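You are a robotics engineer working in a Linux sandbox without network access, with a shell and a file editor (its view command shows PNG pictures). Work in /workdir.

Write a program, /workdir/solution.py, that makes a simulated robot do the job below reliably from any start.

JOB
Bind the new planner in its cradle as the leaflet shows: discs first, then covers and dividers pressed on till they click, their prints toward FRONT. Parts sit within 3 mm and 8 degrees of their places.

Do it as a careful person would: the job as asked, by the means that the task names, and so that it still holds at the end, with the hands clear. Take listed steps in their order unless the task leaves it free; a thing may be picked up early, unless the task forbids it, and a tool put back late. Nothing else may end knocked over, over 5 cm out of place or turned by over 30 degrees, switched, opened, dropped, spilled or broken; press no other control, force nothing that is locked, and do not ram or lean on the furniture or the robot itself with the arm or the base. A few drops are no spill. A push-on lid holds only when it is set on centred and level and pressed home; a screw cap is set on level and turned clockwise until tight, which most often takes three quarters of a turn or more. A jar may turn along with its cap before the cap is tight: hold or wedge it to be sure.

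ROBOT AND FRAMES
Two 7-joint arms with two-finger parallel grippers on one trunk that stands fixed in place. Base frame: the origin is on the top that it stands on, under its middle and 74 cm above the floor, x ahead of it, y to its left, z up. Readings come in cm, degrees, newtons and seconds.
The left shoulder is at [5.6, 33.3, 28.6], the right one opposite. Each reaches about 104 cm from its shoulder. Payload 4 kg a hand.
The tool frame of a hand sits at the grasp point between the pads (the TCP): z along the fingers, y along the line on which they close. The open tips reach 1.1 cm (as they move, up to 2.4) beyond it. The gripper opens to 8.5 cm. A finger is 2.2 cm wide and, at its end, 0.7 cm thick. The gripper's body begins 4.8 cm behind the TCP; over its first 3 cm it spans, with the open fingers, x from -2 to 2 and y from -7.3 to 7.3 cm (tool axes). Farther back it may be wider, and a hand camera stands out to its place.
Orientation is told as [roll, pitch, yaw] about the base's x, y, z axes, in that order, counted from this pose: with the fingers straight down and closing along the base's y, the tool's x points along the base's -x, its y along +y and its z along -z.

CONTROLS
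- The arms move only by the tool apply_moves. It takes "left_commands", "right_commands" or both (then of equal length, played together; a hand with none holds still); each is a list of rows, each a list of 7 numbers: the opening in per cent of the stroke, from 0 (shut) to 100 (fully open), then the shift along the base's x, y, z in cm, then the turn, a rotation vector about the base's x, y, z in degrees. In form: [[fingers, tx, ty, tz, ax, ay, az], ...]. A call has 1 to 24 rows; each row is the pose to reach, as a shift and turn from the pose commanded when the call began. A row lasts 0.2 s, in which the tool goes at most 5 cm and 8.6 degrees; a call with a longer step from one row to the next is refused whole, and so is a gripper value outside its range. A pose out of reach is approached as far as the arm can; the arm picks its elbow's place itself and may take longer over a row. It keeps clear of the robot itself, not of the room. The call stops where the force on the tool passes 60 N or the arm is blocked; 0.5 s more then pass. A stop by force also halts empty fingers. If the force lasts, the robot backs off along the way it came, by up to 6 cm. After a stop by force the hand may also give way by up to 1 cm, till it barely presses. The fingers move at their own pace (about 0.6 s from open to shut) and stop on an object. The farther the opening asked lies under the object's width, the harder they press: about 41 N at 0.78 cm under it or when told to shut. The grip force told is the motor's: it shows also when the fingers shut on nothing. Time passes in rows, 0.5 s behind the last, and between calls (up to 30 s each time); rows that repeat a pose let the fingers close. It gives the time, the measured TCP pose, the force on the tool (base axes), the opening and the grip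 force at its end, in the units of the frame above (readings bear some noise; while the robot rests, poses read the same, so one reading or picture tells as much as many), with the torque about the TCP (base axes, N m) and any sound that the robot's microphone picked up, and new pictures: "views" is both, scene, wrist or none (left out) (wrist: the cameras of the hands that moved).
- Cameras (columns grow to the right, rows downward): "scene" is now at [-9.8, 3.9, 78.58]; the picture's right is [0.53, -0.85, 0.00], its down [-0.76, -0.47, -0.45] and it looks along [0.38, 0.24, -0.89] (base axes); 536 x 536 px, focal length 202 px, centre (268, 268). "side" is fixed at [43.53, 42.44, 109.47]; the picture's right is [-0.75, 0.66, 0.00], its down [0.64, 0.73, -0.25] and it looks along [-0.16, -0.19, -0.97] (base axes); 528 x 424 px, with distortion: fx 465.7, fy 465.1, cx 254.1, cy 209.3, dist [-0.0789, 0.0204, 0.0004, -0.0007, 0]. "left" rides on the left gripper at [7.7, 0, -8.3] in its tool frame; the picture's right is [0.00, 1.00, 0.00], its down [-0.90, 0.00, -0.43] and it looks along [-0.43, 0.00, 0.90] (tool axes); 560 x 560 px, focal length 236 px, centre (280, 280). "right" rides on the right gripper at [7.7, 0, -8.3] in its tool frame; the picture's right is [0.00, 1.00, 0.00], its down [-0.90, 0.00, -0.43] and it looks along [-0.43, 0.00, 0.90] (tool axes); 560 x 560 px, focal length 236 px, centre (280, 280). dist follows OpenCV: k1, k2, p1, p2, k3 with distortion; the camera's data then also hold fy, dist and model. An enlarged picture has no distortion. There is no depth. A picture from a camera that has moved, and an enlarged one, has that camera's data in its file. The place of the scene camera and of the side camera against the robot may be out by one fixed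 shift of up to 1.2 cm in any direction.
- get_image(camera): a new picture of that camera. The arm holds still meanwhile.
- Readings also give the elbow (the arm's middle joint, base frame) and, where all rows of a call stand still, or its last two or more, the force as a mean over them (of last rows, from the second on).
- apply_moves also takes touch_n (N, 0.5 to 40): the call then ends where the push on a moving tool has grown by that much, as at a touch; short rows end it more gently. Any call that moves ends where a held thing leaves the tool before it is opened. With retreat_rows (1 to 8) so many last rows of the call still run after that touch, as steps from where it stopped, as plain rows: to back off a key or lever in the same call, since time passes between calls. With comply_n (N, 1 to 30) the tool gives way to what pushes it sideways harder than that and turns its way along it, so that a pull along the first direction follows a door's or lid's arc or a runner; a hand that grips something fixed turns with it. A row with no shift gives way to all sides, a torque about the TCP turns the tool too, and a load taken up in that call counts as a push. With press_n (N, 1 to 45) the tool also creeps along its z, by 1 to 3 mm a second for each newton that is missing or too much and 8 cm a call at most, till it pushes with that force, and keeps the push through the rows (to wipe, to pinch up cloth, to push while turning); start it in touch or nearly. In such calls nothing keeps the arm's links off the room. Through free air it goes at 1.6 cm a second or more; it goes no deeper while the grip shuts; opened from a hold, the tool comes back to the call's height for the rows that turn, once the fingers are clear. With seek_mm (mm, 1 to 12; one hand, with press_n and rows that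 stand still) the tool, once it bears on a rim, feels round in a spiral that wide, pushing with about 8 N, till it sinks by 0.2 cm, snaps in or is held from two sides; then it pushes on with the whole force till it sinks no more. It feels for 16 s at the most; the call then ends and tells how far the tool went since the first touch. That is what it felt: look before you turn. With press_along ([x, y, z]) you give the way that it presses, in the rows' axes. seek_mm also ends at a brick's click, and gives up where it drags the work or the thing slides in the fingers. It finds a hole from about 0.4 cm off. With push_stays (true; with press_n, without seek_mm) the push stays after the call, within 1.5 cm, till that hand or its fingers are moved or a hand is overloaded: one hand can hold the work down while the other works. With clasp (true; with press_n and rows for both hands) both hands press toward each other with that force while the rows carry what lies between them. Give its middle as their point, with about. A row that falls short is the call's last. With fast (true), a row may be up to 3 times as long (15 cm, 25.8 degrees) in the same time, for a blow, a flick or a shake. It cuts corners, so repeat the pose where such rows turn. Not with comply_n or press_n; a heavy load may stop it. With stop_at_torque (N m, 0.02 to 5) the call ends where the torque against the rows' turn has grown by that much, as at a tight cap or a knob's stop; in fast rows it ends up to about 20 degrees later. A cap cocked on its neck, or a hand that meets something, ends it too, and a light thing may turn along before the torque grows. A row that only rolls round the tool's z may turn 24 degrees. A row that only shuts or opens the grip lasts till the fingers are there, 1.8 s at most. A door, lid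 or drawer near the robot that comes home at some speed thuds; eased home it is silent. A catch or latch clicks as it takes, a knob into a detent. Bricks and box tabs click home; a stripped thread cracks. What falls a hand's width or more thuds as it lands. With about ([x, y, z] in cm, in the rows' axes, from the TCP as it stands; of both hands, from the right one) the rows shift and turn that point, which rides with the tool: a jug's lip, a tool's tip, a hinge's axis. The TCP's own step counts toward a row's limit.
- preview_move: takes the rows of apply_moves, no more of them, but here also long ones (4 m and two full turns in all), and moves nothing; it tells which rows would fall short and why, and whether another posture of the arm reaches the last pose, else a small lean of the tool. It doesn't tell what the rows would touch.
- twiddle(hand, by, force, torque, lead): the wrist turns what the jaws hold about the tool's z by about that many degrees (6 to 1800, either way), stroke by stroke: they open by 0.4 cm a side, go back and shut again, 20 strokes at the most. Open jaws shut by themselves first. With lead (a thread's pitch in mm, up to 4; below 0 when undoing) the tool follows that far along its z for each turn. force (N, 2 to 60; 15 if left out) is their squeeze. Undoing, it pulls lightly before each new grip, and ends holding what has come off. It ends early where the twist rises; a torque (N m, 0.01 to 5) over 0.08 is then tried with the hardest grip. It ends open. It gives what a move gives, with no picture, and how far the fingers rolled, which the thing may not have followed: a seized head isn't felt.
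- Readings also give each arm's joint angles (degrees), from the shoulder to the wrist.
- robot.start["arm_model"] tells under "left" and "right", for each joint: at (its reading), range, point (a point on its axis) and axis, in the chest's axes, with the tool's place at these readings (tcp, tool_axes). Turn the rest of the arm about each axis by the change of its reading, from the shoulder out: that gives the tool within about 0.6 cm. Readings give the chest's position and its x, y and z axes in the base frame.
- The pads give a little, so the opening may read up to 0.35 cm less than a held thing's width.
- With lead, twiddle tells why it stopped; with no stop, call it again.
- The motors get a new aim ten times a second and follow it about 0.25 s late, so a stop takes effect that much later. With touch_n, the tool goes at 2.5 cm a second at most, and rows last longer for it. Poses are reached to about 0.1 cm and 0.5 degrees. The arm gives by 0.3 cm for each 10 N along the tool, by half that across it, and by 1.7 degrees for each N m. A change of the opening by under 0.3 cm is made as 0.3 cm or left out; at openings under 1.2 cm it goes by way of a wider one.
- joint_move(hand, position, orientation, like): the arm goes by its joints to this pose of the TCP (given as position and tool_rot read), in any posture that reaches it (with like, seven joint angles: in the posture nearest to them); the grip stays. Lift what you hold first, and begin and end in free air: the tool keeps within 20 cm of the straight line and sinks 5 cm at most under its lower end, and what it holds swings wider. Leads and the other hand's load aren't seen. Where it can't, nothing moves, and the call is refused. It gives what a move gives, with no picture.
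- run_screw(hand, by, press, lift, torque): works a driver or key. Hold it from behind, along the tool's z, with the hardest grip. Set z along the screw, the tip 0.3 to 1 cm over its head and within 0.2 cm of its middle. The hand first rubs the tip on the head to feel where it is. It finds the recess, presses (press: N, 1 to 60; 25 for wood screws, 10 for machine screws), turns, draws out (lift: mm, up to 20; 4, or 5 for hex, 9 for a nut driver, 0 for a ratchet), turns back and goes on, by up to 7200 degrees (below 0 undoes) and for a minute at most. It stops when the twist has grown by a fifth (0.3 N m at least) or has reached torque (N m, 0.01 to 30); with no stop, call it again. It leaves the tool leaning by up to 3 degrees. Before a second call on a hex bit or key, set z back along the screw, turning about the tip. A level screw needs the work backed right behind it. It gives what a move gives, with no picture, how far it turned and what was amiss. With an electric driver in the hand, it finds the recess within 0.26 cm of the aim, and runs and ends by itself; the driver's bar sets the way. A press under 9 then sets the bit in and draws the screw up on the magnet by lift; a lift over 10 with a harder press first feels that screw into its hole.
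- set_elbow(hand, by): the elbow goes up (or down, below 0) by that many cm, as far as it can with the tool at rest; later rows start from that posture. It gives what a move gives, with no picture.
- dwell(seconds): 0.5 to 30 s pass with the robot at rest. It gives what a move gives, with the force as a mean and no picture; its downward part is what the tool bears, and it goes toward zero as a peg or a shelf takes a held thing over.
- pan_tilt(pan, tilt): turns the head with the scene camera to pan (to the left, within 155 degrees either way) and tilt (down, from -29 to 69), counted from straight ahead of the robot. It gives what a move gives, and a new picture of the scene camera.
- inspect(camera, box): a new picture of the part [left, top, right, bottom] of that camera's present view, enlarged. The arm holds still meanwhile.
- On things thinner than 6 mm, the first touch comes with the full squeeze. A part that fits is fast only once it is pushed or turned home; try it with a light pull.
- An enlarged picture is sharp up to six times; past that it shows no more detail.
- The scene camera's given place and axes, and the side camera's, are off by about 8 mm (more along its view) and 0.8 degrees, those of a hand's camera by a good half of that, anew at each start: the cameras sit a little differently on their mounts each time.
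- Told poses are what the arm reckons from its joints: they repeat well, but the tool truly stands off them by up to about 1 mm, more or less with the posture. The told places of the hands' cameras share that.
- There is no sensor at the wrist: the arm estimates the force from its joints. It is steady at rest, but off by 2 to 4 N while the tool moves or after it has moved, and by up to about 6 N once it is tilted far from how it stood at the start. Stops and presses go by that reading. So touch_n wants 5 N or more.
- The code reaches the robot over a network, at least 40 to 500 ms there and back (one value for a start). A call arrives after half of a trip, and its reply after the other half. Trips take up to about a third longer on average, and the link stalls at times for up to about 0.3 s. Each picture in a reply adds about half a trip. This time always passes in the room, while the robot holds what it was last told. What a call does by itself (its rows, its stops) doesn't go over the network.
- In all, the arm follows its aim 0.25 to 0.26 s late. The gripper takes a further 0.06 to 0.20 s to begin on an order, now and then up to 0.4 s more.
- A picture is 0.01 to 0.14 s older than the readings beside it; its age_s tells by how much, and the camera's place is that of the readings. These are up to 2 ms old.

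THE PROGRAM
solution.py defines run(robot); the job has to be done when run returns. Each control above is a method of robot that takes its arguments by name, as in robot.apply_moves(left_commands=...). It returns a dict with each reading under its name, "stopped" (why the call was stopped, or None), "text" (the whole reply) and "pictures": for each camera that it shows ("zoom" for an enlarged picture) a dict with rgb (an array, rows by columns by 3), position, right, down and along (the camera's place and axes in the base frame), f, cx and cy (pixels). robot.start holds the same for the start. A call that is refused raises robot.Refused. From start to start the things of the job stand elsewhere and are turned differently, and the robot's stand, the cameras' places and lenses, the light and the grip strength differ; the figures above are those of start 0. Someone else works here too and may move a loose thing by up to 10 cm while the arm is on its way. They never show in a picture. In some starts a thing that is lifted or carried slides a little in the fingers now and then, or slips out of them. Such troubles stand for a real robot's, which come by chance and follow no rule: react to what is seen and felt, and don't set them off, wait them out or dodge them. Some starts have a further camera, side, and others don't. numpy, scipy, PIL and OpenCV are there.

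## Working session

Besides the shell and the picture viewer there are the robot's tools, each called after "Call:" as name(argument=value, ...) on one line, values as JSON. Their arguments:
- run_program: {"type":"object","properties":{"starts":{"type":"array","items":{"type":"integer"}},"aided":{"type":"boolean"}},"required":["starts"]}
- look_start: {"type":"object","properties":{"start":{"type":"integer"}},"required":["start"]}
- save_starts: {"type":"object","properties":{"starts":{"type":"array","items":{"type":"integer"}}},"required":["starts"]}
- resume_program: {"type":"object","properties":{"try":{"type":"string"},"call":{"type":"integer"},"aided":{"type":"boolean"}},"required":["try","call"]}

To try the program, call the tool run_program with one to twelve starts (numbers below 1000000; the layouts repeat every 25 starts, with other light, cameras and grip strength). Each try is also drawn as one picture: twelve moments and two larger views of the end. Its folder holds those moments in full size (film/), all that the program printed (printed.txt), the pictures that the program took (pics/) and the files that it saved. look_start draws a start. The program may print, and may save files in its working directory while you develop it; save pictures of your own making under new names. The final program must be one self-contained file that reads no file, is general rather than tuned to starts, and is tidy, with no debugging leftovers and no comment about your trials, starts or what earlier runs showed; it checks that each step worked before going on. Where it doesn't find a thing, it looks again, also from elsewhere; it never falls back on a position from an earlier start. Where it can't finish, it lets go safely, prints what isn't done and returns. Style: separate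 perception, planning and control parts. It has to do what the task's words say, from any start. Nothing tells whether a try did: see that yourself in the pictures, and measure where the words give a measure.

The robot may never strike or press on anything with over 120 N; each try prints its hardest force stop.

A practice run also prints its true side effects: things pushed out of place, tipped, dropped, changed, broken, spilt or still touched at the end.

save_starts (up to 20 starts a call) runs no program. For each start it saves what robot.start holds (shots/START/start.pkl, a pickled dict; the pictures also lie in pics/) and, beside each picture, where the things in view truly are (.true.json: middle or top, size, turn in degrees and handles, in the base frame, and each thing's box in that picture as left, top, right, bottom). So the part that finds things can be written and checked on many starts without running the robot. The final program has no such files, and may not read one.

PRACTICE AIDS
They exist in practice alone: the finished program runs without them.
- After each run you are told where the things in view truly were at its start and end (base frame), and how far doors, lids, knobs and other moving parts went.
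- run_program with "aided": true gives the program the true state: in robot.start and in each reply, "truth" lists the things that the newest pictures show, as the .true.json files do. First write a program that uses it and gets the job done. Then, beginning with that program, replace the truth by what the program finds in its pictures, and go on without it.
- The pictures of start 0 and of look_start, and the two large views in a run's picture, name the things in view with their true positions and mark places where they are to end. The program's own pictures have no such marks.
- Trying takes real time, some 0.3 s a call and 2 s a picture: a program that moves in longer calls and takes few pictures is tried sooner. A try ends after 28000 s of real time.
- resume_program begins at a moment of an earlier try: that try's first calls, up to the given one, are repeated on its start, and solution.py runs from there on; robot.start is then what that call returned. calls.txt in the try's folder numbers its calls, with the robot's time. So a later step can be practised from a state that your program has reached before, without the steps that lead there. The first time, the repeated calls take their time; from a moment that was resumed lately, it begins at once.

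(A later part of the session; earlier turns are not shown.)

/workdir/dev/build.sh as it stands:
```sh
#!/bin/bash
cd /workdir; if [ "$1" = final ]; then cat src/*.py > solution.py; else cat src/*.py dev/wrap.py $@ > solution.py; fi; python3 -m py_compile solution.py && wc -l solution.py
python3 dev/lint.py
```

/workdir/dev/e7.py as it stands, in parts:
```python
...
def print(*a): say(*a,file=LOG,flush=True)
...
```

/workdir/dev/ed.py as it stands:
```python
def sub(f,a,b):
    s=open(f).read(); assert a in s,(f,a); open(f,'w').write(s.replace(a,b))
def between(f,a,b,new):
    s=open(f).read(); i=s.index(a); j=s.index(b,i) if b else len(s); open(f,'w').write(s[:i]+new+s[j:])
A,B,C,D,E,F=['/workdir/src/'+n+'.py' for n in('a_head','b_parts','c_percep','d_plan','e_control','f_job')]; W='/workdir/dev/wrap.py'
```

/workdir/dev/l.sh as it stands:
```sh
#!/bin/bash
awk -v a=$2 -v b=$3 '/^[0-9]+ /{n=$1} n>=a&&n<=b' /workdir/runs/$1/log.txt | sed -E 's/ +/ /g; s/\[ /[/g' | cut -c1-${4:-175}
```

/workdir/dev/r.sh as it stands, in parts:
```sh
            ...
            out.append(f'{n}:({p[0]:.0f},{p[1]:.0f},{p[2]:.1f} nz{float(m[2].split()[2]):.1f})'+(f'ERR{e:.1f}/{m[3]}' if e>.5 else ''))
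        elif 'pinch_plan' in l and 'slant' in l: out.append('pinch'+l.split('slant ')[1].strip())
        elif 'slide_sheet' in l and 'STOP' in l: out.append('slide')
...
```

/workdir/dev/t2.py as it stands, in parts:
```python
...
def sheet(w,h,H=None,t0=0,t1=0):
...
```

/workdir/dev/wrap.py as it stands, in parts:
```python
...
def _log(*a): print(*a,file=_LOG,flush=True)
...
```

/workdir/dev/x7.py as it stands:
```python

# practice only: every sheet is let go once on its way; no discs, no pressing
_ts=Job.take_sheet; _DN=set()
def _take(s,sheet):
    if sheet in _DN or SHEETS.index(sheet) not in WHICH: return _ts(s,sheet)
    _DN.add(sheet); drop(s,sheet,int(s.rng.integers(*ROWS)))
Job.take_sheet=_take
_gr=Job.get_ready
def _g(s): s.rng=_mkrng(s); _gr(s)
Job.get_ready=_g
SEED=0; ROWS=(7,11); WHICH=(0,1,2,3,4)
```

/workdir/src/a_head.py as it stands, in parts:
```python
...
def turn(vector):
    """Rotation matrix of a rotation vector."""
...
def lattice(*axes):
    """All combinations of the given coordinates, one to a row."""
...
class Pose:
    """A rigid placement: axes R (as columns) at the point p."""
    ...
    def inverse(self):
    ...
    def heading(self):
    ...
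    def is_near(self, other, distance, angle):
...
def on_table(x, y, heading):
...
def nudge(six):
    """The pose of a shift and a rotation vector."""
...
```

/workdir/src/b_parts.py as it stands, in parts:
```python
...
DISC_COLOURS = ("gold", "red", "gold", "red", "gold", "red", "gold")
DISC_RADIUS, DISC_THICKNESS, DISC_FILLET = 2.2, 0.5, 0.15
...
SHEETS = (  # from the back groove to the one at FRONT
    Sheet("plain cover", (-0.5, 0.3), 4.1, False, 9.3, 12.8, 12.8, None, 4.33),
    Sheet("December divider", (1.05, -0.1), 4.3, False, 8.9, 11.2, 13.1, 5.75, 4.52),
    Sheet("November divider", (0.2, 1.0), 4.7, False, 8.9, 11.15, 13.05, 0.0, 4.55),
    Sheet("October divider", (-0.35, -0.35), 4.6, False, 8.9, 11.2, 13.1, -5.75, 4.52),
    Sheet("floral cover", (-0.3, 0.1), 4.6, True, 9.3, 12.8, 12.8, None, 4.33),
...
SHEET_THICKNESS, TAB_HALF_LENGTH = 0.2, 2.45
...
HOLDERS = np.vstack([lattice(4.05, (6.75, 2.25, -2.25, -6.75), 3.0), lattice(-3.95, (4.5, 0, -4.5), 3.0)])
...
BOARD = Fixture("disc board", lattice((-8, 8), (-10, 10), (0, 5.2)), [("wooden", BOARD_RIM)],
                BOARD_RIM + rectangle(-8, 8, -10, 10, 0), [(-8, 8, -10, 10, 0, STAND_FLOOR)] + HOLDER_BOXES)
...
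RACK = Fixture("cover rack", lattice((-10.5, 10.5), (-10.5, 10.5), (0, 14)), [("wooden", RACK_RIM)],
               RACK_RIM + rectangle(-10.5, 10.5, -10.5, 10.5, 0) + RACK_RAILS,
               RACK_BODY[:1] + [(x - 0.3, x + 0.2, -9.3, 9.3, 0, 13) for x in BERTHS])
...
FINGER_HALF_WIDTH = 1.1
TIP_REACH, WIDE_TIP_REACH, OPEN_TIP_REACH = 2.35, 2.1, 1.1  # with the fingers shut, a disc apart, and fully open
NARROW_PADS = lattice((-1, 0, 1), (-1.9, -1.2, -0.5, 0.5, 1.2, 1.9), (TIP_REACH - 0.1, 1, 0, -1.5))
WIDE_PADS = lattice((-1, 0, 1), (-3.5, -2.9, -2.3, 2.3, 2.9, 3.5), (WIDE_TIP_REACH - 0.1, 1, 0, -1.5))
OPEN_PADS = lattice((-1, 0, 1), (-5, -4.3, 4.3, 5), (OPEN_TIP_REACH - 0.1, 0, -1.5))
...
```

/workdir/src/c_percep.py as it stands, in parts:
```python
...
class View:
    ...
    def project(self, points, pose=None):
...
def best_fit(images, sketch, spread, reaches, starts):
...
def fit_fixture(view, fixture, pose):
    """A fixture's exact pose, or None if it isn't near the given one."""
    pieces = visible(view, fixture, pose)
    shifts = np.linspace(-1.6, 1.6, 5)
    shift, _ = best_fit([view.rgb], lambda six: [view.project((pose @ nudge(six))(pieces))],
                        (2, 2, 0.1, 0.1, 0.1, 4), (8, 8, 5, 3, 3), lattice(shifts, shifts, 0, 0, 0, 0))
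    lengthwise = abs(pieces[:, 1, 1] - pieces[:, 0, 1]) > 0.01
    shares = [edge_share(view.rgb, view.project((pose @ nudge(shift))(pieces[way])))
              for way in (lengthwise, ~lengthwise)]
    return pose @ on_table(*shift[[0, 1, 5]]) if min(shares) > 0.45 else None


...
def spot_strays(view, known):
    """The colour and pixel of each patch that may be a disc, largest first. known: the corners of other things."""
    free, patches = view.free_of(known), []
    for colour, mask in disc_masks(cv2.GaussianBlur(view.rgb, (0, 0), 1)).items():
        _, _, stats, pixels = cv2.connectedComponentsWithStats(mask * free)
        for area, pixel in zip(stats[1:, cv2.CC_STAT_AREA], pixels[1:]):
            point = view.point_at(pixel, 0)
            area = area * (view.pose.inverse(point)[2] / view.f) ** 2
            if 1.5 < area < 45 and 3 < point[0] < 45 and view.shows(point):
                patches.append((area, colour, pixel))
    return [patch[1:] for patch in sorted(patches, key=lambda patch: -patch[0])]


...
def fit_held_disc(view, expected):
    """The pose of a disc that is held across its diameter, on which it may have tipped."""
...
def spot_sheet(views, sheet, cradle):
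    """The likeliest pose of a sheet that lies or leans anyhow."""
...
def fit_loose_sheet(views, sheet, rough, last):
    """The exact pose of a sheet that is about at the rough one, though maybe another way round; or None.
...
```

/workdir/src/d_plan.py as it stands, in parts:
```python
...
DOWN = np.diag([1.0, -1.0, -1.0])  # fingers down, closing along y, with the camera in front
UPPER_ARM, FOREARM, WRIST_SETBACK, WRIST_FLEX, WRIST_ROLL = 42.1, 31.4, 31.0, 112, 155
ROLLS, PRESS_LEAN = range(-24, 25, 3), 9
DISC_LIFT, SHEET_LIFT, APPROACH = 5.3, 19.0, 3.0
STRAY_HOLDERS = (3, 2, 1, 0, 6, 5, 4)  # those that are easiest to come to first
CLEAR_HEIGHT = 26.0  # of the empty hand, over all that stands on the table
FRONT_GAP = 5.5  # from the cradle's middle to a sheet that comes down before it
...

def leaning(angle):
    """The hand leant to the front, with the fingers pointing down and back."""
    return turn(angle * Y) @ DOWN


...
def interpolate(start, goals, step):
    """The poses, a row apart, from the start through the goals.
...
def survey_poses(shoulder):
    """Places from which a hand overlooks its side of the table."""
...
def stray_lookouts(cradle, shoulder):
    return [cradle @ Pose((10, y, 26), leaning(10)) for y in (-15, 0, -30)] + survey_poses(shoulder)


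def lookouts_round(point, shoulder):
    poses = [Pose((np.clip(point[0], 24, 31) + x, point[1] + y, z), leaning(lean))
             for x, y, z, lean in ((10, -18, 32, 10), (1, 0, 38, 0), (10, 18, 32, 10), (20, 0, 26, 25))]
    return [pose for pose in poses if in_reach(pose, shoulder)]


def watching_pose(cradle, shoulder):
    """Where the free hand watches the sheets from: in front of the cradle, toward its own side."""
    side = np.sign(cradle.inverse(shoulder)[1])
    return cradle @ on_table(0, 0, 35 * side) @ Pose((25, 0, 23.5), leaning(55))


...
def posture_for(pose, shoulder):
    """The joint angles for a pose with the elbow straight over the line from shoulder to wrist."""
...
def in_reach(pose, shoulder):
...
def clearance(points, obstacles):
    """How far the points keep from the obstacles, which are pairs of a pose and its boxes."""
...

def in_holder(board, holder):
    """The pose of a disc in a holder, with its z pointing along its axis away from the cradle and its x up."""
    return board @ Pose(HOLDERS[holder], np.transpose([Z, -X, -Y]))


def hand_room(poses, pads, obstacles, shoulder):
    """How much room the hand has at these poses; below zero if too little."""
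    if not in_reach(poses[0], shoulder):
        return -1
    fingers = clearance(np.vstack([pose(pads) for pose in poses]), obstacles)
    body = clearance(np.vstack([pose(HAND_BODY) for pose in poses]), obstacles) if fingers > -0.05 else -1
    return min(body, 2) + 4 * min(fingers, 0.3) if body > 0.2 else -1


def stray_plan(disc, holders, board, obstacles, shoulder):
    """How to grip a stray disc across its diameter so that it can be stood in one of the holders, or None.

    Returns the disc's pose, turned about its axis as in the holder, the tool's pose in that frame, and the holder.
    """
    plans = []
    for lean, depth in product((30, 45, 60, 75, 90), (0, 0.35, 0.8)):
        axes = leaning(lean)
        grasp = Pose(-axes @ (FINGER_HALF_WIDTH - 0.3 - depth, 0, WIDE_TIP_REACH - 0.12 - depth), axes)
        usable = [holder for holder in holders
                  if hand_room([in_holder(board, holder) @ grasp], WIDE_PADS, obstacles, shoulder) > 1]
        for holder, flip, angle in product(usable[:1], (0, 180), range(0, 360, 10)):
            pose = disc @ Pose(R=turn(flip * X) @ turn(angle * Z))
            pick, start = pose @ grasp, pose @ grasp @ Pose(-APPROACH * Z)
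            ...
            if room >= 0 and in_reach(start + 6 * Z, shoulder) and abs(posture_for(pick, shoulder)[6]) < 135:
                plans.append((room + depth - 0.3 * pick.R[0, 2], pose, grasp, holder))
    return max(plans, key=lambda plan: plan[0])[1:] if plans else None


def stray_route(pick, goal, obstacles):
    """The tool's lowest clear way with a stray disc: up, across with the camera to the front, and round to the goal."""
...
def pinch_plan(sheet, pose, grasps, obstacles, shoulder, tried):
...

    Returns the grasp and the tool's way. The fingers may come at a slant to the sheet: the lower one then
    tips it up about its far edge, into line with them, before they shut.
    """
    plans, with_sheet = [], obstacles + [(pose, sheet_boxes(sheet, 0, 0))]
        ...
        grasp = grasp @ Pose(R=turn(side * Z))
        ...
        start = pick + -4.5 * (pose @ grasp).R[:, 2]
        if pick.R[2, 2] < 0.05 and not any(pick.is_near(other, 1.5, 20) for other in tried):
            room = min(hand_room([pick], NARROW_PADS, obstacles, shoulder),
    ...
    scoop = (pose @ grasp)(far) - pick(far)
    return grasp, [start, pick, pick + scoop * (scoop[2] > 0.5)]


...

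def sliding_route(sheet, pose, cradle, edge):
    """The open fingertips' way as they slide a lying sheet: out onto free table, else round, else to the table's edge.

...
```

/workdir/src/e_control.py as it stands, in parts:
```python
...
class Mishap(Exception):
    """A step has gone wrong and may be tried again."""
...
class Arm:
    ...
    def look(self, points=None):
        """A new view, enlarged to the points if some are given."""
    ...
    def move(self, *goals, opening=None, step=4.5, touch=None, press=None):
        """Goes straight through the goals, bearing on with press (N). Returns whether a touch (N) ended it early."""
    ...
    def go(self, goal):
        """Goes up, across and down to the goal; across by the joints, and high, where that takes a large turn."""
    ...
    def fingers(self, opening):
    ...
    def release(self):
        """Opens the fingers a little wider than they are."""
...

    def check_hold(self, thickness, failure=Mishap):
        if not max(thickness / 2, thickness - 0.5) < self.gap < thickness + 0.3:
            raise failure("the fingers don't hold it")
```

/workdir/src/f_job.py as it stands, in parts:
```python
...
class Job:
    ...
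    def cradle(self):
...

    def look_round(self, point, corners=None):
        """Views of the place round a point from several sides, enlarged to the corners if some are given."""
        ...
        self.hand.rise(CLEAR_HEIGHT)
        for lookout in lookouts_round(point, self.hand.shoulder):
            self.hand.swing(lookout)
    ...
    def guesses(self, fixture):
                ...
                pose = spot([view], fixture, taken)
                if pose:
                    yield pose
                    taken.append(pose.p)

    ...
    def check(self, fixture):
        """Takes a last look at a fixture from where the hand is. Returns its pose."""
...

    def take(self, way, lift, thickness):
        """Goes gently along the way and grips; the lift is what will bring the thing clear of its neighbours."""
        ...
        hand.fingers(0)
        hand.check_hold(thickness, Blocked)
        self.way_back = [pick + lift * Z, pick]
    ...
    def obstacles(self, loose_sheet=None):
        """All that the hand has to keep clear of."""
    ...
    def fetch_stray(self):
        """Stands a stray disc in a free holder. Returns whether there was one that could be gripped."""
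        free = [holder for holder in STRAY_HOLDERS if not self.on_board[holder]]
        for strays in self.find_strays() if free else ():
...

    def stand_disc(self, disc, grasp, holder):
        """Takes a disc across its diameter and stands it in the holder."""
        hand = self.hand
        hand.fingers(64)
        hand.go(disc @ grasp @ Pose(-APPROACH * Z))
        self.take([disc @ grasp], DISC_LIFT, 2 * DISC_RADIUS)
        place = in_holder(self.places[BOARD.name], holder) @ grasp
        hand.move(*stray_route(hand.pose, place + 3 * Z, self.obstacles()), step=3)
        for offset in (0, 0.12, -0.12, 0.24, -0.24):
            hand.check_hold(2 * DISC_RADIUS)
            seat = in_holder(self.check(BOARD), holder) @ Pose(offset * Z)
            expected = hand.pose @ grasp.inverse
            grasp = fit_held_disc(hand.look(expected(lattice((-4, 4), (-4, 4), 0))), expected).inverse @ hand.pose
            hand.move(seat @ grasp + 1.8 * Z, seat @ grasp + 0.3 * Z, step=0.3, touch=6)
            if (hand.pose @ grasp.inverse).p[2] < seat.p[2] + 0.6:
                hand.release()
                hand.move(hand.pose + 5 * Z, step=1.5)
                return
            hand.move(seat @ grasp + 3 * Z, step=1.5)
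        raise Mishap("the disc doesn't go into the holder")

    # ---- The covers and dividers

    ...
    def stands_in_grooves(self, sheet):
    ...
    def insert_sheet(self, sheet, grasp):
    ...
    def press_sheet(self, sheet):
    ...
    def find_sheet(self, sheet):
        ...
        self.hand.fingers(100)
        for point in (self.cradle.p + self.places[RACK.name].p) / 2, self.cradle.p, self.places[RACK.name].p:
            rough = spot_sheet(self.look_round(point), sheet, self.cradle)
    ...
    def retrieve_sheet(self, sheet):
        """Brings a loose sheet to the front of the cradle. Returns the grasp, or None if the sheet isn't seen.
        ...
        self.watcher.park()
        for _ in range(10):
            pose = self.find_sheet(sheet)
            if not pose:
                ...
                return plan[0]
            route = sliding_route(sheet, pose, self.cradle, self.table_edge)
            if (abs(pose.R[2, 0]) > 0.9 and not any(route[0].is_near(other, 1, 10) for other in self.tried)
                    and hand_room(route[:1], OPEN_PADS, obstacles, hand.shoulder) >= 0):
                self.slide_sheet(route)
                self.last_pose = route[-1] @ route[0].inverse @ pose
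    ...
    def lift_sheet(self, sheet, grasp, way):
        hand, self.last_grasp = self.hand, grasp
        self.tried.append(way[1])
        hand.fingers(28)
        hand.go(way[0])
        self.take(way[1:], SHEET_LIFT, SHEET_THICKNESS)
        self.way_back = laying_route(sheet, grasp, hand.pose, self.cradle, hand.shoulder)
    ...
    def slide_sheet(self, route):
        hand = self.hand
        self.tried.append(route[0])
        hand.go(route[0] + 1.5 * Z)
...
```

View /tmp/a.png

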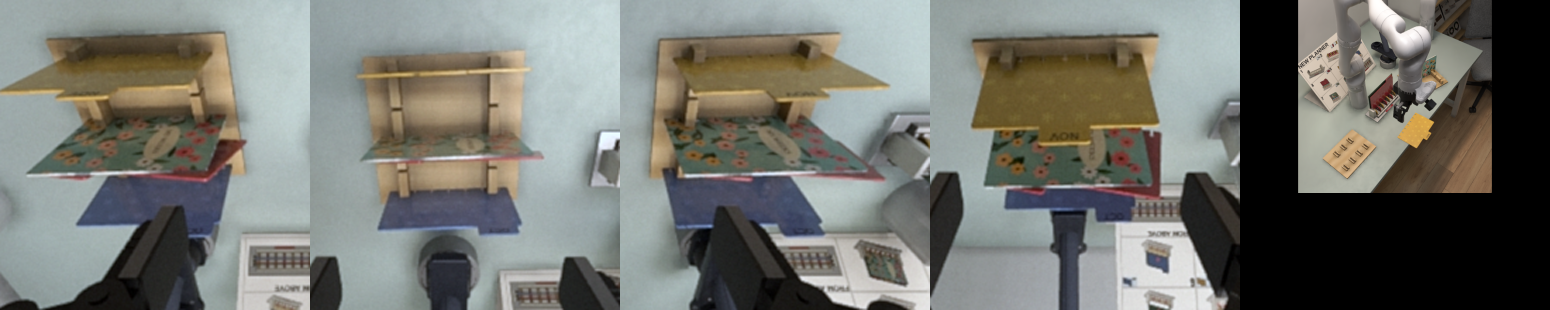

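```bash
cd /workdir && python3 - <<'E'
exec(open('dev/ed.py').read())
sub(C,'''    shift, _ = best_fit([view.rgb], lambda six: [view.project((pose @ nudge(six))(pieces))],
                        (2, 2,''','''    shift, share = best_fit([view.rgb], lambda six: [view.project((pose @ nudge(six))(pieces))],
                            (2, 2,''')
sub(C,"if min(shares) > 0.45 else None","if share > 0.72 and min(shares) > 0.45 else None")
sub(C,"3 < point[0] < 45","-2 < point[0] < 45")
sub(D,"112, 155","112, 165")
sub(D,'''    return [cradle @ Pose((10, y, 26), leaning(10)) for y in (-15, 0, -30)] + survey_poses(shoulder)''',
'''    near = [cradle @ Pose((10, y, 26), leaning(lean)) for lean in (10, 25) for y in (-15, 5, -30)]
    return near + survey_poses(shoulder)''')
between(D,'def lookouts_round(','def watching_pose(','''def lookouts_round(point, shoulder, from_behind):
    if from_behind:
        poses = [Pose((x, point[1] + y, 36), turn(10 * -Y) @ turn(90 * Z) @ leaning(lean))
                 for x, y, lean in ((9, -12, -20), (11, 10, 0), (18, 0, -10))]
    else:
        poses = [Pose((np.clip(point[0], 24, 31) + x, point[1] + y, z), leaning(lean))
                 for x, y, z, lean in ((10, -18, 32, 10), (1, 0, 38, 0), (10, 18, 32, 10), (20, 0, 26, 25))]
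    return [pose for pose in poses if in_reach(pose, shoulder)]


''')
between(D,'def in_holder(','def hand_room(','''def holder_seats(on_board):
    """The poses of a disc in the free holders, with its x up and its z toward the hand; the easiest first."""
    seats = [Pose(centre, np.transpose([Z, side * X, side * Y])) for side in (-1, 1)
             for centre, colour in zip(HOLDERS, on_board) if not colour]
    return sorted(seats, key=lambda seat: (seat.R[1, 2], -seat.p[0], -seat.p[1] * seat.R[1, 2]))


''')
sub(D,"STRAY_HOLDERS = (3, 2, 1, 0, 6, 5, 4)  # those that are easiest to come to first\n","")
sub(D,'''def stray_plan(disc, holders, board, obstacles, shoulder):
    """How to grip a stray disc across its diameter so that it can be stood in one of the holders, or None.

    Returns the disc's pose, turned about its axis as in the holder, the tool's pose in that frame, and the holder.''',
'''def stray_plan(disc, seats, board, obstacles, shoulder):
    """How to grip a stray disc across its diameter so that it can be stood in one of the board's seats, or None.

    Returns the disc's pose, turned about its axis as in the seat, the tool's pose in that frame, and the seat.''')
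sub(D,'''        usable = [holder for holder in holders
                  if hand_room([in_holder(board, holder) @ grasp], WIDE_PADS, obstacles, shoulder) > 1]
        for holder, flip''','''        usable = [seat for seat in seats if hand_room([board @ seat @ grasp], WIDE_PADS, obstacles, shoulder) > 1]
        for seat, flip''')
sub(D,"pose, grasp, holder))","pose, grasp, seat))")
sub(F,"free = [holder for holder in STRAY_HOLDERS if not self.on_board[holder]]","free = holder_seats(self.on_board)")
between(F,'    def stand_disc(','    # ---- The covers','''    def stand_disc(self, disc, grasp, holder):
        """Takes a disc across its diameter and stands it in the holder."""
        hand = self.hand
        hand.fingers(64)
        hand.go(disc @ grasp @ Pose(-APPROACH * Z))
        self.take([disc @ grasp], DISC_LIFT, 2 * DISC_RADIUS)
        place = self.places[BOARD.name] @ holder @ grasp
        hand.move(*stray_route(hand.pose, place + 3 * Z, self.obstacles()), step=3)
        for offset in (0, 0.12, -0.12, 0.24, -0.24):
            hand.check_hold(2 * DISC_RADIUS)
            seat = self.check(BOARD) @ holder @ Pose(offset * Z)
            expected = hand.pose @ grasp.inverse
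            grasp = fit_held_disc(hand.look(expected(lattice((-4, 4), (-4, 4), 0))), expected).inverse @ hand.pose
            hand.move(seat @ grasp + 1.8 * Z, seat @ grasp + 0.3 * Z, step=0.3, touch=6)
            if (hand.pose @ grasp.inverse).p[2] < seat.p[2] + 0.6:
                hand.release()
                hand.move(hand.pose + 5 * Z, step=1.5)
                return
            hand.move(seat @ grasp + 3 * Z, step=1.5)
        raise Mishap("the disc doesn't go into the holder")

''')
# pinch
sub(D,"not any(pick.is_near(other, 1.5, 20) for other in tried)","not any(pick.is_near(way[1], 1.5, 20) for way in tried)")
sub(D,'''    Returns the grasp and the tool's way. The fingers may come at a slant to the sheet: the lower one then
    tips it up about its far edge, into line with them, before they shut.
''','''    Returns the grasp and the tool's way. The fingers may come at a slant to the sheet. If it rests on its far
    edge, the lower finger then tips it up into line before they shut, so that it levers on nothing.
''')
sub(D,'''    return grasp, [start, pick, pick + scoop * (scoop[2] > 0.5)]''','''    rests_on_far_edge = scoop[2] > 0.5 and abs(pick.R[2, 0]) < 0.3
    return grasp, [start, pick, pick + scoop * rests_on_far_edge]''')
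sub(F,"def take(self, way, lift, thickness):","def take(self, way, lift, thickness, slack=0.3):")
sub(F,"hand.check_hold(thickness, Blocked)","hand.check_hold(thickness, slack, Blocked)")
sub(E,"def check_hold(self, thickness, failure=Mishap):","def check_hold(self, thickness, slack=0.3, failure=Mishap):")
sub(E,"thickness + 0.3","thickness + slack")
sub(F,"self.tried.append(way[1])","self.tried.append(way)")
sub(F,"self.tried.append(route[0])","self.tried.append(route)")
sub(F,"self.take(way[1:], SHEET_LIFT, SHEET_THICKNESS)","self.take(way[1:], SHEET_LIFT, SHEET_THICKNESS, slack=2)")
between(D,'def sliding_route(',None,'''def slides(sheet, pose, middle, edge):
    """Ways to slide a lying sheet: out onto free table, else round, else to the table's edge.

    Each is a list of the fingertips' x, y and heading. At the edge, the sheet's top is to jut out
    askew, since the wrist can't bend far enough to take it from straight ahead.
    """
    (x, y, z), normal = pose(SLIDING_SPOT), pose.R[:, 0] * np.sign(pose.R[2, 0])
    propped, level = z > 0.6, np.degrees(np.arctan(normal[1] / (normal[0] + 0.05)))
    free = edge - (4 if propped else 6)
    askew = -50 if sheet.tab == 0 else 62 if sheet.tab and sheet.tab * pose.R[2, 0] > 0 else -62
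    half = ((np.degrees(np.arctan2(pose.R[1, 2], pose.R[0, 2])) - askew + 180) % 360 - 180) / 2
    if x < free - 3:
        yield from ([(x, y, level), (free, y + aside, level)] for aside in (0, -8, 8))
    if propped:
        yield [(x, y, level), (x, middle, level)]
    elif abs(half) > 12 or abs(y - middle) > 4:
        yield [(x, y, half), (free, y, half), (free, middle, half), (free, middle, 0), (free, middle, -half)]
    if x < edge - 3.5:
        yield [(x, y, np.clip(half, -12, 12)), (edge - 2.8, y, np.clip(-half, -12, 12))]


def sliding_route(sheet, pose, choices, obstacles, shoulder, tried):
    """The open hand's way for the first of the slides in which neither it nor the sheet meets anything, or None."""
    fingertips = Pose(pose(SLIDING_SPOT) * Z, leaning(15)) @ Pose((0.1 - FINGER_HALF_WIDTH, 0, -OPEN_TIP_REACH))
    face = pose(lattice(0, sheet.half_length * np.linspace(-1, 1, 19), np.linspace(0, sheet.shoulder, 12))) + 0.3 * Z
    for stops in choices if abs(pose.R[2, 0]) > 0.9 else ():
        route = [on_table(*stop) @ fingertips for stop in stops]
        swept = np.vstack([tool(route[0].inverse(face)) for tool in interpolate(route[0], route[1:], 1.0)])
        if (clearance(swept, obstacles) > min(clearance(face, obstacles), 0) - 0.15
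                and hand_room(route, OPEN_PADS, obstacles, shoulder) >= 0
                and not any(all(route[end].is_near(way[end], 1, 10) for end in (0, -1)) for way in tried)):
            return route
    return None


''')
sub(D,"\n\ndef leaning(","SLIDING_SPOT = 5.6 * Z  # where the fingertips bear on a sheet that they slide\n\n\ndef leaning(")
between(F,'''            route = sliding_route(''','''                self.slide_sheet(route)''','''            choices = slides(sheet, pose, self.cradle.p[1], self.table_edge)
            route = sliding_route(sheet, pose, choices, obstacles, hand.shoulder, self.tried)
            if route:
''')
sub(F,"for _ in range(10):\n            pose = self.find","for _ in range(15):\n            pose = self.find")
sub(F,"def look_round(self, point, corners=None):","def look_round(self, point, from_behind=False, corners=None):")
sub(F,"lookouts_round(point, self.hand.shoulder)","lookouts_round(point, self.hand.shoulder, from_behind)")
between(F,"        for point in (self.cradle.p + self","            if pose:\n                return pose\n        return None",'''        cradle, rack = self.cradle.p, self.places[RACK.name].p
        for point, from_behind in ((cradle + rack) / 2, False), (rack, False), (cradle, False), (rack, True):
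            rough = spot_sheet(self.look_round(point, from_behind), sheet, self.cradle)
            corners = rough(lattice((-1, 1), (-11, 11), (-2, 15)))
            views = self.look_round(corners.mean(0), from_behind, corners)
            pose = len(views) > 1 and fit_loose_sheet(views, sheet, rough, self.last_pose)
''')
E
dev/build.sh dev/xdrop.py dev/x7.py; sed -n 1,20p src/d_plan.py; cat dev/res.py; python3 - <<'E'
exec(open('dev/use.py').read())
for sy,ry in((33.3,64),(33.3,54),(-33.3,3),(-33.3,-2)):
    sh=np.array([5.6,sy,28.6]); print([posture_for(p,sh).round().astype(int).tolist() for p in lookouts_round(np.array([22,ry,0]),sh,True)])
E
```

```text
1684 solution.py
# ======================================================================================
# Planning
# ======================================================================================

DOWN = np.diag([1.0, -1.0, -1.0])  # fingers down, closing along y, with the camera in front
UPPER_ARM, FOREARM, WRIST_SETBACK, WRIST_FLEX, WRIST_ROLL = 42.1, 31.4, 31.0, 112, 165
ROLLS, PRESS_LEAN = range(-24, 25, 3), 9
DISC_LIFT, SHEET_LIFT, APPROACH = 5.3, 19.0, 3.0
CLEAR_HEIGHT = 26.0  # of the empty hand, over all that stands on the table
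FRONT_GAP = 5.5  # from the cradle's middle to a sheet that comes down before it
SWING_HEIGHT = 40.0  # of a hand that holds a sheet anyhow
HOVER_HEIGHT = POST_TOP + 2.5  # of a sheet's lower edge, while it is measured
RELEASE_HEIGHT = POST_TOP - 1.0  # of a sheet's lower edge, when both its corners are in their grooves
SLIDING_SPOT = 5.6 * Z  # where the fingertips bear on a sheet that they slide


def leaning(angle):
    """The hand leant to the front, with the fingers pointing down and back."""
    return turn(angle * Y) @ DOWN

# usage: python3 dev/res.py RUN_startN call exp.py  -> builds solution.py that resumes with the job's state
import sys,glob,pickle,subprocess,re
run,call,exp=sys.argv[1],int(sys.argv[2]),sys.argv[3]
fs=[f for f in sorted(glob.glob(f'/workdir/runs/{run}/v*.pkl')) if int(f[-7:-4])<=call]
for f in fs[::-1]:
    d=pickle.load(open(f,'rb'))
    if d['mount'] and abs(d['mount'][0]).max()>0: break
side='left' if d['cradle'][0][1]>0 else 'right'
src=f'''
def _state(s):
    if s.hand.side!={side!r}: s.hand,s.watcher=s.watcher,s.hand
    s.hand.mount=Pose({d['mount'][0].tolist()},{d['mount'][1].tolist()}); s.hand.white=np.array({list(map(float,d['white']))})
    s.places={{k:Pose(*v) for k,v in { {k:(v[0].tolist(),v[1].tolist()) for k,v in d['stands'].items()} }.items()}}
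    s.table_edge=42.1; s.berths=dict(zip(SHEETS,BERTHS[[3,1,4,0,2]]))
def _truth(s,name):
    r=s.link.robot.r.get_image(camera='scene')
    _log('   TRUTH',[(t['centre'],t['yaw'],t['tilt']) for t in r.get('truth',[]) if name in t['name']])
'''+open(exp).read()+'''
Job.do=lambda s:(_state(s),_exp(s))
'''
open('/tmp/_x.py','w').write(src); subprocess.run(['/workdir/dev/build.sh','/tmp/_x.py'])
[[-90, 13, 0, 83, -10, 84, 1], [-74, -7, 0, 105, -7, 70, -15]]
[[-90, -1, 0, 98, -10, 82, 1], [-65, -20, 0, 114, -5, 73, -25]]
[[90, 21, 0, 72, 10, 87, 0], [77, 1, 0, 98, 8, 70, 12]]
[[90, 14, 0, 82, 10, 85, -1], [75, -6, 0, 104, 7, 70, 14]]
```

```bash
cd /workdir && python3 - <<'E'
exec(open('dev/ed.py').read())
sub(D,'''turn(10 * -Y) @ turn(90 * Z) @ leaning(lean))
                 for x, y, lean in ((9, -12, -20), (11, 10, 0), (18, 0, -10))]''','''turn(90 * Z) @ DOWN) for x, y in ((9, -10), (10, 8), (16, -2))]''')
sub(D,"Pose((x, point[1] + y, 36), turn(90","Pose((x, point[1] + y, 28), turn(90")
exec(open('dev/use.py').read())
for sy,ry in((33.3,64),(33.3,54),(-33.3,3),(-33.3,-2)):
    sh=np.array([5.6,sy,28.6]); print([posture_for(p,sh).round().astype(int).tolist() for p in lookouts_round(np.array([22,ry,0]),sh,True)])
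E
cat > dev/x9.py <<'E'
def _exp(s):
    s.in_slots=list(DISC_COLOURS); s.bound=list(SHEETS[:K]); s.last_pose=s.cradle; sheet=SHEETS[K]
    g=s.retrieve_sheet(sheet); s.insert_sheet(sheet,g); _log('stands',s.stands_in_grooves(sheet)); s.press_sheet(sheet)
K=1
E
dev/l.sh 038_start6 230 234 90; python3 dev/res.py 038_start6 231 dev/x9.py
```

```text
[[-81, -12, 0, 122, 0, 70, -9], [-84, 13, 0, 97, 0, 70, -6], [-70, 2, 0, 110, 0, 68, -20]]
[[-81, 0, 0, 112, 0, 68, -9], [-61, -11, 0, 121, 0, 70, -29]]
[[83, -4, 0, 115, 0, 68, 7], [84, 20, 0, 87, 0, 73, 6], [73, 9, 0, 102, 0, 69, 17]]
[[81, -11, 0, 121, 0, 70, 9], [84, 14, 0, 96, 0, 70, 6], [70, 3, 0, 109, 0, 68, 20]]
230 make_room l 348.1 [42.43, 12.42, 26.47] [0.6, -55.0, -145.4] F [-1.0, 1.2, 0.1] gap 8.
231 park J l 351.7 [44.98, 44.6, 37.99] [0.0, 0.0, 179.9] F [-0.3, -0.4, -1.5] gap 8.51 q 
232 find_sheet r 353.1 [22.44, -7.17, 36.5] [-0.2, -6.0, -90.0] F [0.7, 0.0, 0.0] gap 8.51
233 look_round J r 355.9 [34.03, -33.87, 31.97] [0.0, -9.8, -179.9] F [0.2, -0.7, -0.8] ga
234 get_image right look_round 
1673 solution.py
```

Call:
resume_program(try="038_start6", call=231, aided=true)

```text
start 6: the program ran to its end; ended at 647 s after 173 calls; force stops 0; side effects: none; picture: runs/039_start6/film.png
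truly, at the start (base frame, cm): binding cradle middle [18.0, -32.0, 3.6], turned 90.0 degrees; gold binding disc middle [26.3, -56.9, 3.0], turned 179.0 degrees; red binding disc middle [26.1, -70.4, 3.0], turned 179.0 degrees; gold binding disc middle [18.3, -59.0, 3.0], turned 179.0 degrees; red binding disc middle [18.2, -63.5, 3.0], turned 179.0 degrees; gold binding disc middle [26.2, -65.9, 3.0], turned 179.0 degrees; red binding disc middle [26.2, -61.4, 3.0], turned 179.0 degrees; gold binding disc middle [18.2, -68.0, 3.0], turned 179.0 degrees; plain cover middle [26.1, 0.5, 7.2], turned 92.0 degrees; december divider middle [17.7, 0.2, 7.4], turned 92.0 degrees; november divider middle [29.9, 0.6, 7.3], turned 92.0 degrees; october divider middle [13.1, 0.0, 7.4], turned 92.0 degrees; floral cover middle [21.9, 0.3, 7.2], turned 92.0 degrees; disc board middle [22.1, -63.6, 1.0], turned 89.0 degrees; cover rack middle [21.7, 0.3, 1.7], turned 92.0 degrees
truly, at the end (base frame, cm): binding cradle middle [17.7, -31.9, 3.6], turned 92.0 degrees; gold binding disc middle [17.8, -39.5, 3.4], turned 1.0 degrees; red binding disc middle [17.8, -31.9, 3.4], turned -178.0 degrees; gold binding disc middle [17.4, -24.3, 3.4], turned 1.0 degrees; red binding disc middle [17.5, -26.8, 3.4], turned -178.0 degrees; gold binding disc middle [17.9, -34.4, 3.4], turned -178.0 degrees; red binding disc middle [18.0, -36.9, 3.4], turned -178.0 degrees; gold binding disc middle [17.6, -29.4, 3.4], turned -178.0 degrees; plain cover middle [16.5, -31.9, 10.7], turned 92.0 degrees; december divider middle [32.9, -25.1, 0.1], turned 42.0 degrees; november divider middle [28.3, -1.0, 7.3], turned 92.0 degrees; october divider middle [11.5, -1.6, 7.3], turned 92.0 degrees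; floral cover middle [32.8, -31.7, 0.4], turned 109.0 degrees
Stopped, since the December divider isn't seen in the fingers with its print toward FRONT. Not done: December divider, November divider, October divider, floral cover.
```

```bash
cd /workdir && dev/r.sh 039
```

```text
== 039_start6 20:None 36:None 52:None 64:(21,-2,9.0 nz-0.2) pinch15 95:(31,-40,0.3 nz-1.0) slide 118:(37,-40,0.3 nz-1.0) slide 142:(36,-33,0.4 nz-1.0) pinch-30 [161 !!Mishap the December divider isn't seen in the fingers with its print t] END 647.0
```

```bash
cd /workdir && dev/l.sh 039_start6 64 77 250 | sed 's/ q \[[^]]*\]//'
```

```text
64 inspect right look_round 
 * fit_loose_sheet <[19.45 -3.33 2.86] [-13.55 14.2 3.55]> mid [20.99 -1.76 9.03] n [0.97 0.03 -0.25] up [0.24 0.24 0.94] share 0.77 TRUE [([21.1, -1.8, 9.0], 19)]
 * pinch_plan None None
 * pinch_plan (<[0. -8.63 11.21] [-104.09 -104.09 -37.89]> (<[24.3 -10.97 19.11] [-97.61 -101.08 2.66]> <[23.23 -8.99 15.21] [-97.61 -101.08 2.66]> <[23.23 -8.99 15.21] [-97.61 -101.08 2.66]>)) slant 15
65 lift_sheet r 439.2 [16.03, -3.8, 27.98] [0.0, -0.1, -89.9] F [1.0, -0.1, -0.7] gap 2.39
66 lift_sheet r 441.3 [24.43, -10.95, 28.0] [-31.2, 25.7, -95.6] F [1.2, -1.1, -1.7] gap 2.39
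67 lift_sheet r 442.5 [24.35, -10.96, 19.15] [-30.8, 25.6, -95.2] F [0.7, -0.6, -0.4] gap 2.39
68 take r 445.1 [23.33, -8.97, 15.37] [-30.7, 25.5, -95.1] F [1.4, -0.6, 0.1] gap 2.39
69 take r 450.9 [23.41, -9.05, 15.33] [-30.6, 25.7, -95.1] F [3.2, -1.4, -0.5] gap 0.65
70 lift_sheet r 454.3 [23.35, -9.06, 40.12] [-31.0, 25.5, -95.3] F [1.0, -0.4, -2.2] gap 0.43
71 let_go r 455.2 [23.4, -8.99, 41.98] [-31.0, 25.5, -95.3] F [2.1, -1.6, -1.5] gap 0.43
72 let_go r 457.6 [39.03, -39.34, 42.02] [0.0, 0.0, -89.9] F [0.5, 0.0, -0.8] gap 0.43
73 let_go r 463.0 [38.92, -39.27, 30.03] [-18.8, -0.1, -90.0] F [0.2, -0.5, -1.0] gap 0.43
74 let_go r 468.4 [39.01, -39.25, 18.13] [-38.2, -0.1, -90.3] F [0.3, -1.1, -0.3] gap 0.43
75 let_go r 470.7 [39.07, -39.3, 15.05] [-44.1, -0.2, -90.4] F [0.8, -1.0, -0.3] gap 0.43 STOP row 8 (right hand): the force on the tool changed
76 release r 471.9 [38.93, -39.26, 15.04] [-44.1, -0.1, -90.4] F [0.9, -1.2, -0.5] gap 1.6
77 let_go r 473.3 [41.05, -39.21, 17.21] [-44.1, -0.1, -90.3] F [0.1, -1.1, -0.4] gap 1.6
```

```bash
cd /workdir && python3 - <<'E'
exec(open('dev/ed.py').read())
sub(B,"(-1.9, -1.2, -0.5, 0.5, 1.2, 1.9)","np.linspace(-1.9, 1.9, 7)")
E
python3 dev/res.py 038_start6 231 dev/x9.py
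```

```text
1673 solution.py
```

Call:
resume_program(try="038_start6", call=231, aided=true)

```text
start 6: the program ran to its end; ended at 637 s after 173 calls; force stops 0; side effects: none; picture: runs/040_start6/film.png
truly, at the start (base frame, cm): binding cradle middle [18.0, -32.0, 3.6], turned 90.0 degrees; gold binding disc middle [26.3, -56.9, 3.0], turned 179.0 degrees; red binding disc middle [26.1, -70.4, 3.0], turned 179.0 degrees; gold binding disc middle [18.3, -59.0, 3.0], turned 179.0 degrees; red binding disc middle [18.2, -63.5, 3.0], turned 179.0 degrees; gold binding disc middle [26.2, -65.9, 3.0], turned 179.0 degrees; red binding disc middle [26.2, -61.4, 3.0], turned 179.0 degrees; gold binding disc middle [18.2, -68.0, 3.0], turned 179.0 degrees; plain cover middle [26.1, 0.5, 7.2], turned 92.0 degrees; december divider middle [17.7, 0.2, 7.4], turned 92.0 degrees; november divider middle [29.9, 0.6, 7.3], turned 92.0 degrees; october divider middle [13.1, 0.0, 7.4], turned 92.0 degrees; floral cover middle [21.9, 0.3, 7.2], turned 92.0 degrees; disc board middle [22.1, -63.6, 1.0], turned 89.0 degrees; cover rack middle [21.7, 0.3, 1.7], turned 92.0 degrees
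truly, at the end (base frame, cm): binding cradle middle [18.0, -32.0, 3.6], turned 90.0 degrees; gold binding disc middle [17.9, -39.6, 3.4], turned 0.0 degrees; red binding disc middle [18.2, -32.0, 3.4], turned 180.0 degrees; gold binding disc middle [17.9, -24.4, 3.4], turned 0.0 degrees; red binding disc middle [17.9, -26.9, 3.4], turned -180.0 degrees; gold binding disc middle [18.2, -34.5, 3.4], turned -179.0 degrees; red binding disc middle [18.1, -37.0, 3.4], turned -180.0 degrees; gold binding disc middle [18.1, -29.5, 3.4], turned -180.0 degrees; plain cover middle [16.8, -32.0, 10.7], turned 90.0 degrees; december divider middle [17.4, -32.0, 11.1], turned 90.0 degrees; november divider middle [28.7, -3.7, 7.3], turned 101.0 degrees; october divider middle [11.9, -6.8, 7.3], turned 101.0 degrees; floral cover middle [20.2, -4.7, 7.2], turned 101.0 degrees
```

```bash
cd /workdir && dev/r.sh 040; cat dev/x3.py
```

```text
== 040_start6 20:None 36:None 52:None 64:(21,-2,9.0 nz-0.2) pinch30 95:(33,-37,0.1 nz-1.0) slide 118:(37,-37,0.1 nz-1.0) slide 141:(37,-33,0.1 nz-1.0) pinch-30 SNAP END 636.9
# practice only: lets discs go on their way, to make strays
import zlib
_sd=Job.set_disc; _DR={'n':0}
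def _drop(s,board,holder,slot):
    _DR['n']+=1
    if _DR['n'] not in DROPS: return _sd(s,board,holder,slot)
    rng=np.random.default_rng(zlib.crc32(str(s.link.robot.start['left_position']+s.link.robot.start['right_position']).encode())+_DR['n']+SEED)
    hand=s.hand; grasp,release=disc_plan(slot)
    hand.move(board@Pose(HOLDERS[holder])@grasp+4*Z,opening=22)
    disc=s.check(BOARD)@Pose(HOLDERS[holder]); s.take([disc@grasp],DISC_LIFT,DISC_THICKNESS)
    goals=[p@grasp for p in disc_route(disc,s.cradle,slot)]+[s.cradle@release@grasp+3*Z]
    way=list(interpolate(hand.pose,goals,4.5)); k=int(rng.integers(2,len(way)-1)); st=hand.pose
    rows=[[0 if i<k else 20,*(p.p-st.p).tolist(),*turn_vector(p.R@st.R.T).tolist()] for i,p in enumerate(way[:k+2])]
    hand.drive('apply_moves',**{hand.side+'_commands':rows}); hand.opening=20
    raise Mishap(f'TEST DROP at {way[k].p}')
Job.set_disc=_drop
Job.bind_sheets=lambda s:None
DROPS=(1,3,5,6); SEED=0
```

```bash
cd /workdir; cp -r src /tmp/src_040; dev/build.sh dev/x3.py
```

```text
1676 solution.py
```

Call:
run_program(starts=[100,5,10,4], aided=true)

```text
start 100: the program ran to its end; ended at 446 s after 243 calls; force stops 0; side effects: pl disc4 on the floor; picture: runs/041_start100/film.png
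truly, at the start (base frame, cm): binding cradle middle [18.0, 23.0, 3.6], turned 90.0 degrees; gold binding disc middle [25.3, -1.1, 3.0], turned -178.0 degrees; red binding disc middle [25.8, -14.6, 3.0], turned -178.0 degrees; gold binding disc middle [17.4, -3.6, 3.0], turned -178.0 degrees; red binding disc middle [17.5, -8.1, 3.0], turned -178.0 degrees; gold binding disc middle [25.6, -10.1, 3.0], turned -178.0 degrees; red binding disc middle [25.4, -5.6, 3.0], turned -178.0 degrees; gold binding disc middle [17.7, -12.6, 3.0], turned -178.0 degrees; plain cover middle [25.3, 52.7, 7.2], turned 73.0 degrees; december divider middle [17.3, 55.1, 7.4], turned 73.0 degrees; november divider middle [29.0, 51.6, 7.3], turned 73.0 degrees; october divider middle [12.9, 56.4, 7.4], turned 73.0 degrees; floral cover middle [21.3, 53.9, 7.2], turned 73.0 degrees; cover rack middle [21.1, 54.0, 1.7], turned 73.0 degrees; disc board middle [21.4, -8.0, 1.0], turned 92.0 degrees
truly, at the end (base frame, cm): 
Stopped, since a disc is missing. Not done: gold disc 3, red disc 4, gold disc 5, plain cover, December divider, November divider, October divider, floral cover.

start 5: the program ran to its end; ended at 296 s after 193 calls; force stops 0; side effects: none; picture: runs/041_start5/film.png
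truly, at the start (base frame, cm): binding cradle middle [18.0, 33.0, 3.6], turned 90.0 degrees; gold binding disc middle [25.3, 9.3, 3.0], turned -176.0 degrees; red binding disc middle [26.2, -4.2, 3.0], turned -176.0 degrees; gold binding disc middle [17.4, 6.5, 3.0], turned -176.0 degrees; red binding disc middle [17.8, 2.0, 3.0], turned -176.0 degrees; gold binding disc middle [25.9, 0.3, 3.0], turned -176.0 degrees; red binding disc middle [25.6, 4.8, 3.0], turned -176.0 degrees; gold binding disc middle [18.1, -2.5, 3.0], turned -176.0 degrees; plain cover middle [27.0, 61.0, 7.2], turned 76.0 degrees; december divider middle [18.9, 63.0, 7.4], turned 76.0 degrees; november divider middle [30.8, 60.1, 7.3], turned 76.0 degrees; october divider middle [14.5, 64.1, 7.4], turned 76.0 degrees; floral cover middle [23.0, 62.0, 7.2], turned 76.0 degrees; cover rack middle [22.8, 62.1, 1.7], turned 76.0 degrees; disc board middle [21.7, 2.3, 1.0], turned 94.0 degrees
truly, at the end (base frame, cm): binding cradle middle [18.0, 33.0, 3.6], turned 90.0 degrees; gold binding disc middle [26.5, 22.1, 0.3], turned -82.0 degrees; red binding disc middle [28.4, 30.6, 0.3], turned -61.0 degrees; gold binding disc middle [18.0, 25.3, 3.4], turned 0.0 degrees; red binding disc middle [26.1, 22.9, 0.8], turned -84.0 degrees; gold binding disc middle [26.4, 26.7, 0.3], turned -77.0 degrees; red binding disc middle [18.2, 27.9, 3.4], turned 180.0 degrees; gold binding disc middle [17.8, 40.6, 3.4], turned 0.0 degrees; plain cover middle [27.0, 61.0, 7.2], turned 76.0 degrees; december divider middle [18.9, 63.0, 7.4], turned 76.0 degrees; november divider middle [30.8, 60.1, 7.3], turned 76.0 degrees; october divider middle [14.5, 64.1, 7.4], turned 76.0 degrees; floral cover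 middle [23.0, 62.0, 7.2], turned 76.0 degrees
Stopped, since a disc is missing. Not done: gold disc 3, red disc 4, gold disc 5, red disc 6, plain cover, December divider, November divider, October divider, floral cover.

start 10: the program ran to its end; ended at 331 s after 200 calls; force stops 0; side effects: none; picture: runs/041_start10/film.png
truly, at the start (base frame, cm): binding cradle middle [18.0, -32.0, 3.6], turned 90.0 degrees; gold binding disc middle [24.8, -56.2, 3.0], turned -171.0 degrees; red binding disc middle [27.0, -69.5, 3.0], turned -171.0 degrees; gold binding disc middle [17.3, -59.7, 3.0], turned -171.0 degrees; red binding disc middle [18.0, -64.1, 3.0], turned -171.0 degrees; gold binding disc middle [26.3, -65.0, 3.0], turned -171.0 degrees; red binding disc middle [25.6, -60.6, 3.0], turned -171.0 degrees; gold binding disc middle [18.7, -68.5, 3.0], turned -171.0 degrees; plain cover middle [26.0, -2.0, 7.2], turned 94.0 degrees; december divider middle [17.7, -2.5, 7.4], turned 94.0 degrees; november divider middle [29.9, -1.8, 7.3], turned 94.0 degrees; october divider middle [13.1, -2.8, 7.4], turned 94.0 degrees; floral cover middle [21.8, -2.3, 7.2], turned 94.0 degrees; cover rack middle [21.7, -2.3, 1.7], turned 94.0 degrees; disc board middle [21.9, -63.5, 1.0], turned 99.0 degrees
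truly, at the end (base frame, cm): 
Stopped, since a disc is missing. Not done: gold disc 3, red disc 4, gold disc 5, plain cover, December divider, November divider, October divider, floral cover.

start 4: the program ran to its end; ended at 378 s after 228 calls; force stops 0; side effects: none; picture: runs/041_start4/film.png
truly, at the start (base frame, cm): binding cradle middle [18.0, -27.0, 3.6], turned 90.0 degrees; gold binding disc middle [25.4, -51.0, 3.0], turned -176.0 degrees; red binding disc middle [26.4, -64.5, 3.0], turned -176.0 degrees; gold binding disc middle [17.6, -53.9, 3.0], turned -176.0 degrees; red binding disc middle [17.9, -58.4, 3.0], turned -176.0 degrees; gold binding disc middle [26.1, -60.0, 3.0], turned -176.0 degrees; red binding disc middle [25.7, -55.5, 3.0], turned -176.0 degrees; gold binding disc middle [18.2, -62.8, 3.0], turned -176.0 degrees; plain cover middle [26.5, 3.8, 7.2], turned 96.0 degrees; december divider middle [18.2, 2.9, 7.4], turned 96.0 degrees; november divider middle [30.4, 4.3, 7.3], turned 96.0 degrees; october divider middle [13.7, 2.4, 7.4], turned 96.0 degrees; floral cover middle [22.4, 3.4, 7.2], turned 96.0 degrees; disc board middle [21.8, -58.1, 1.0], turned 94.0 degrees; cover rack middle [22.2, 3.4, 1.7], turned 96.0 degrees
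truly, at the end (base frame, cm): 
Stopped, since the right arm fell short (out of reach). Not done: gold disc 3, red disc 4, gold disc 5, plain cover, December divider, November divider, October divider, floral cover.
```

```bash
cd /workdir && python3 - <<'E'
exec(open('dev/ed.py').read())
sub('dev/r.sh',"        elif 'pinch_plan' in l","""        elif 'fit_stray' in l:
            m=re.search(r'<\\[(.*?)\\].* n \\[(.*?)\\]',l); out.append(f'{n}:disc'+(str([round(float(x),1) for x in m[1].split()]+[abs(float(m[2].split()[2]))]) if m else 'None'))
        elif 'pinch_plan' in l""")
E
dev/r.sh 041
```

```text
== 041_start10 
38 DROP at : 
68 DROP at : 
98 DROP at : 
112 DROP at : 153:disc[26.1, -49.6, 0.1, 1.0] 157:disc[25.0, -43.9, 0.7, 1.0] 166:disc[25.2, -43.9, 0.8, 1.0] 184:disc[26.8, -45.3, 0.5, 0.53] [196 !!Trouble a disc is missing] END 330.9
== 041_start100 
38 DROP at : 
68 DROP at : 
98 DROP at : 
112 DROP at : 153:disc[29.8, -3.2, 0.9, 0.98] 157:disc[26.0, 10.1, 0.1, 1.0] 161:disc[9.1, -5.9, 0.2, 1.0] 207:disc[26.1, 10.1, 0.2, 1.0] 211:disc[9.1, -5.9, 0.2, 1.0] [239 !!Trouble a disc is missing] END 446.0
== 041_start4 
38 DROP at : 
68 DROP at : 
98 DROP at : 
112 DROP at : 153:disc[25.1, -58.6, 1.9, 0.92] 157:disc[26.0, -52.5, 1.9, 0.92] 161:disc[25.6, -31.9, 0.3, 1.0] 209:disc[26.1, -52.5, 1.9, 0.92] 213:disc[25.6, -31.9, 0.3, 1.0] [224 short] [224 !!Trouble the right arm fell short (out of reach)] END 378.3
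== 041_start5 
38 DROP at : 
68 DROP at : 
98 DROP at : 
112 DROP at : 153:disc[28.4, 30.7, 0.2, 1.0] 157:disc[26.1, 23.0, 0.8, 1.0] 161:disc[25.9, 27.2, -0.2, 0.94] [189 !!Trouble a disc is missing] END 295.4
```

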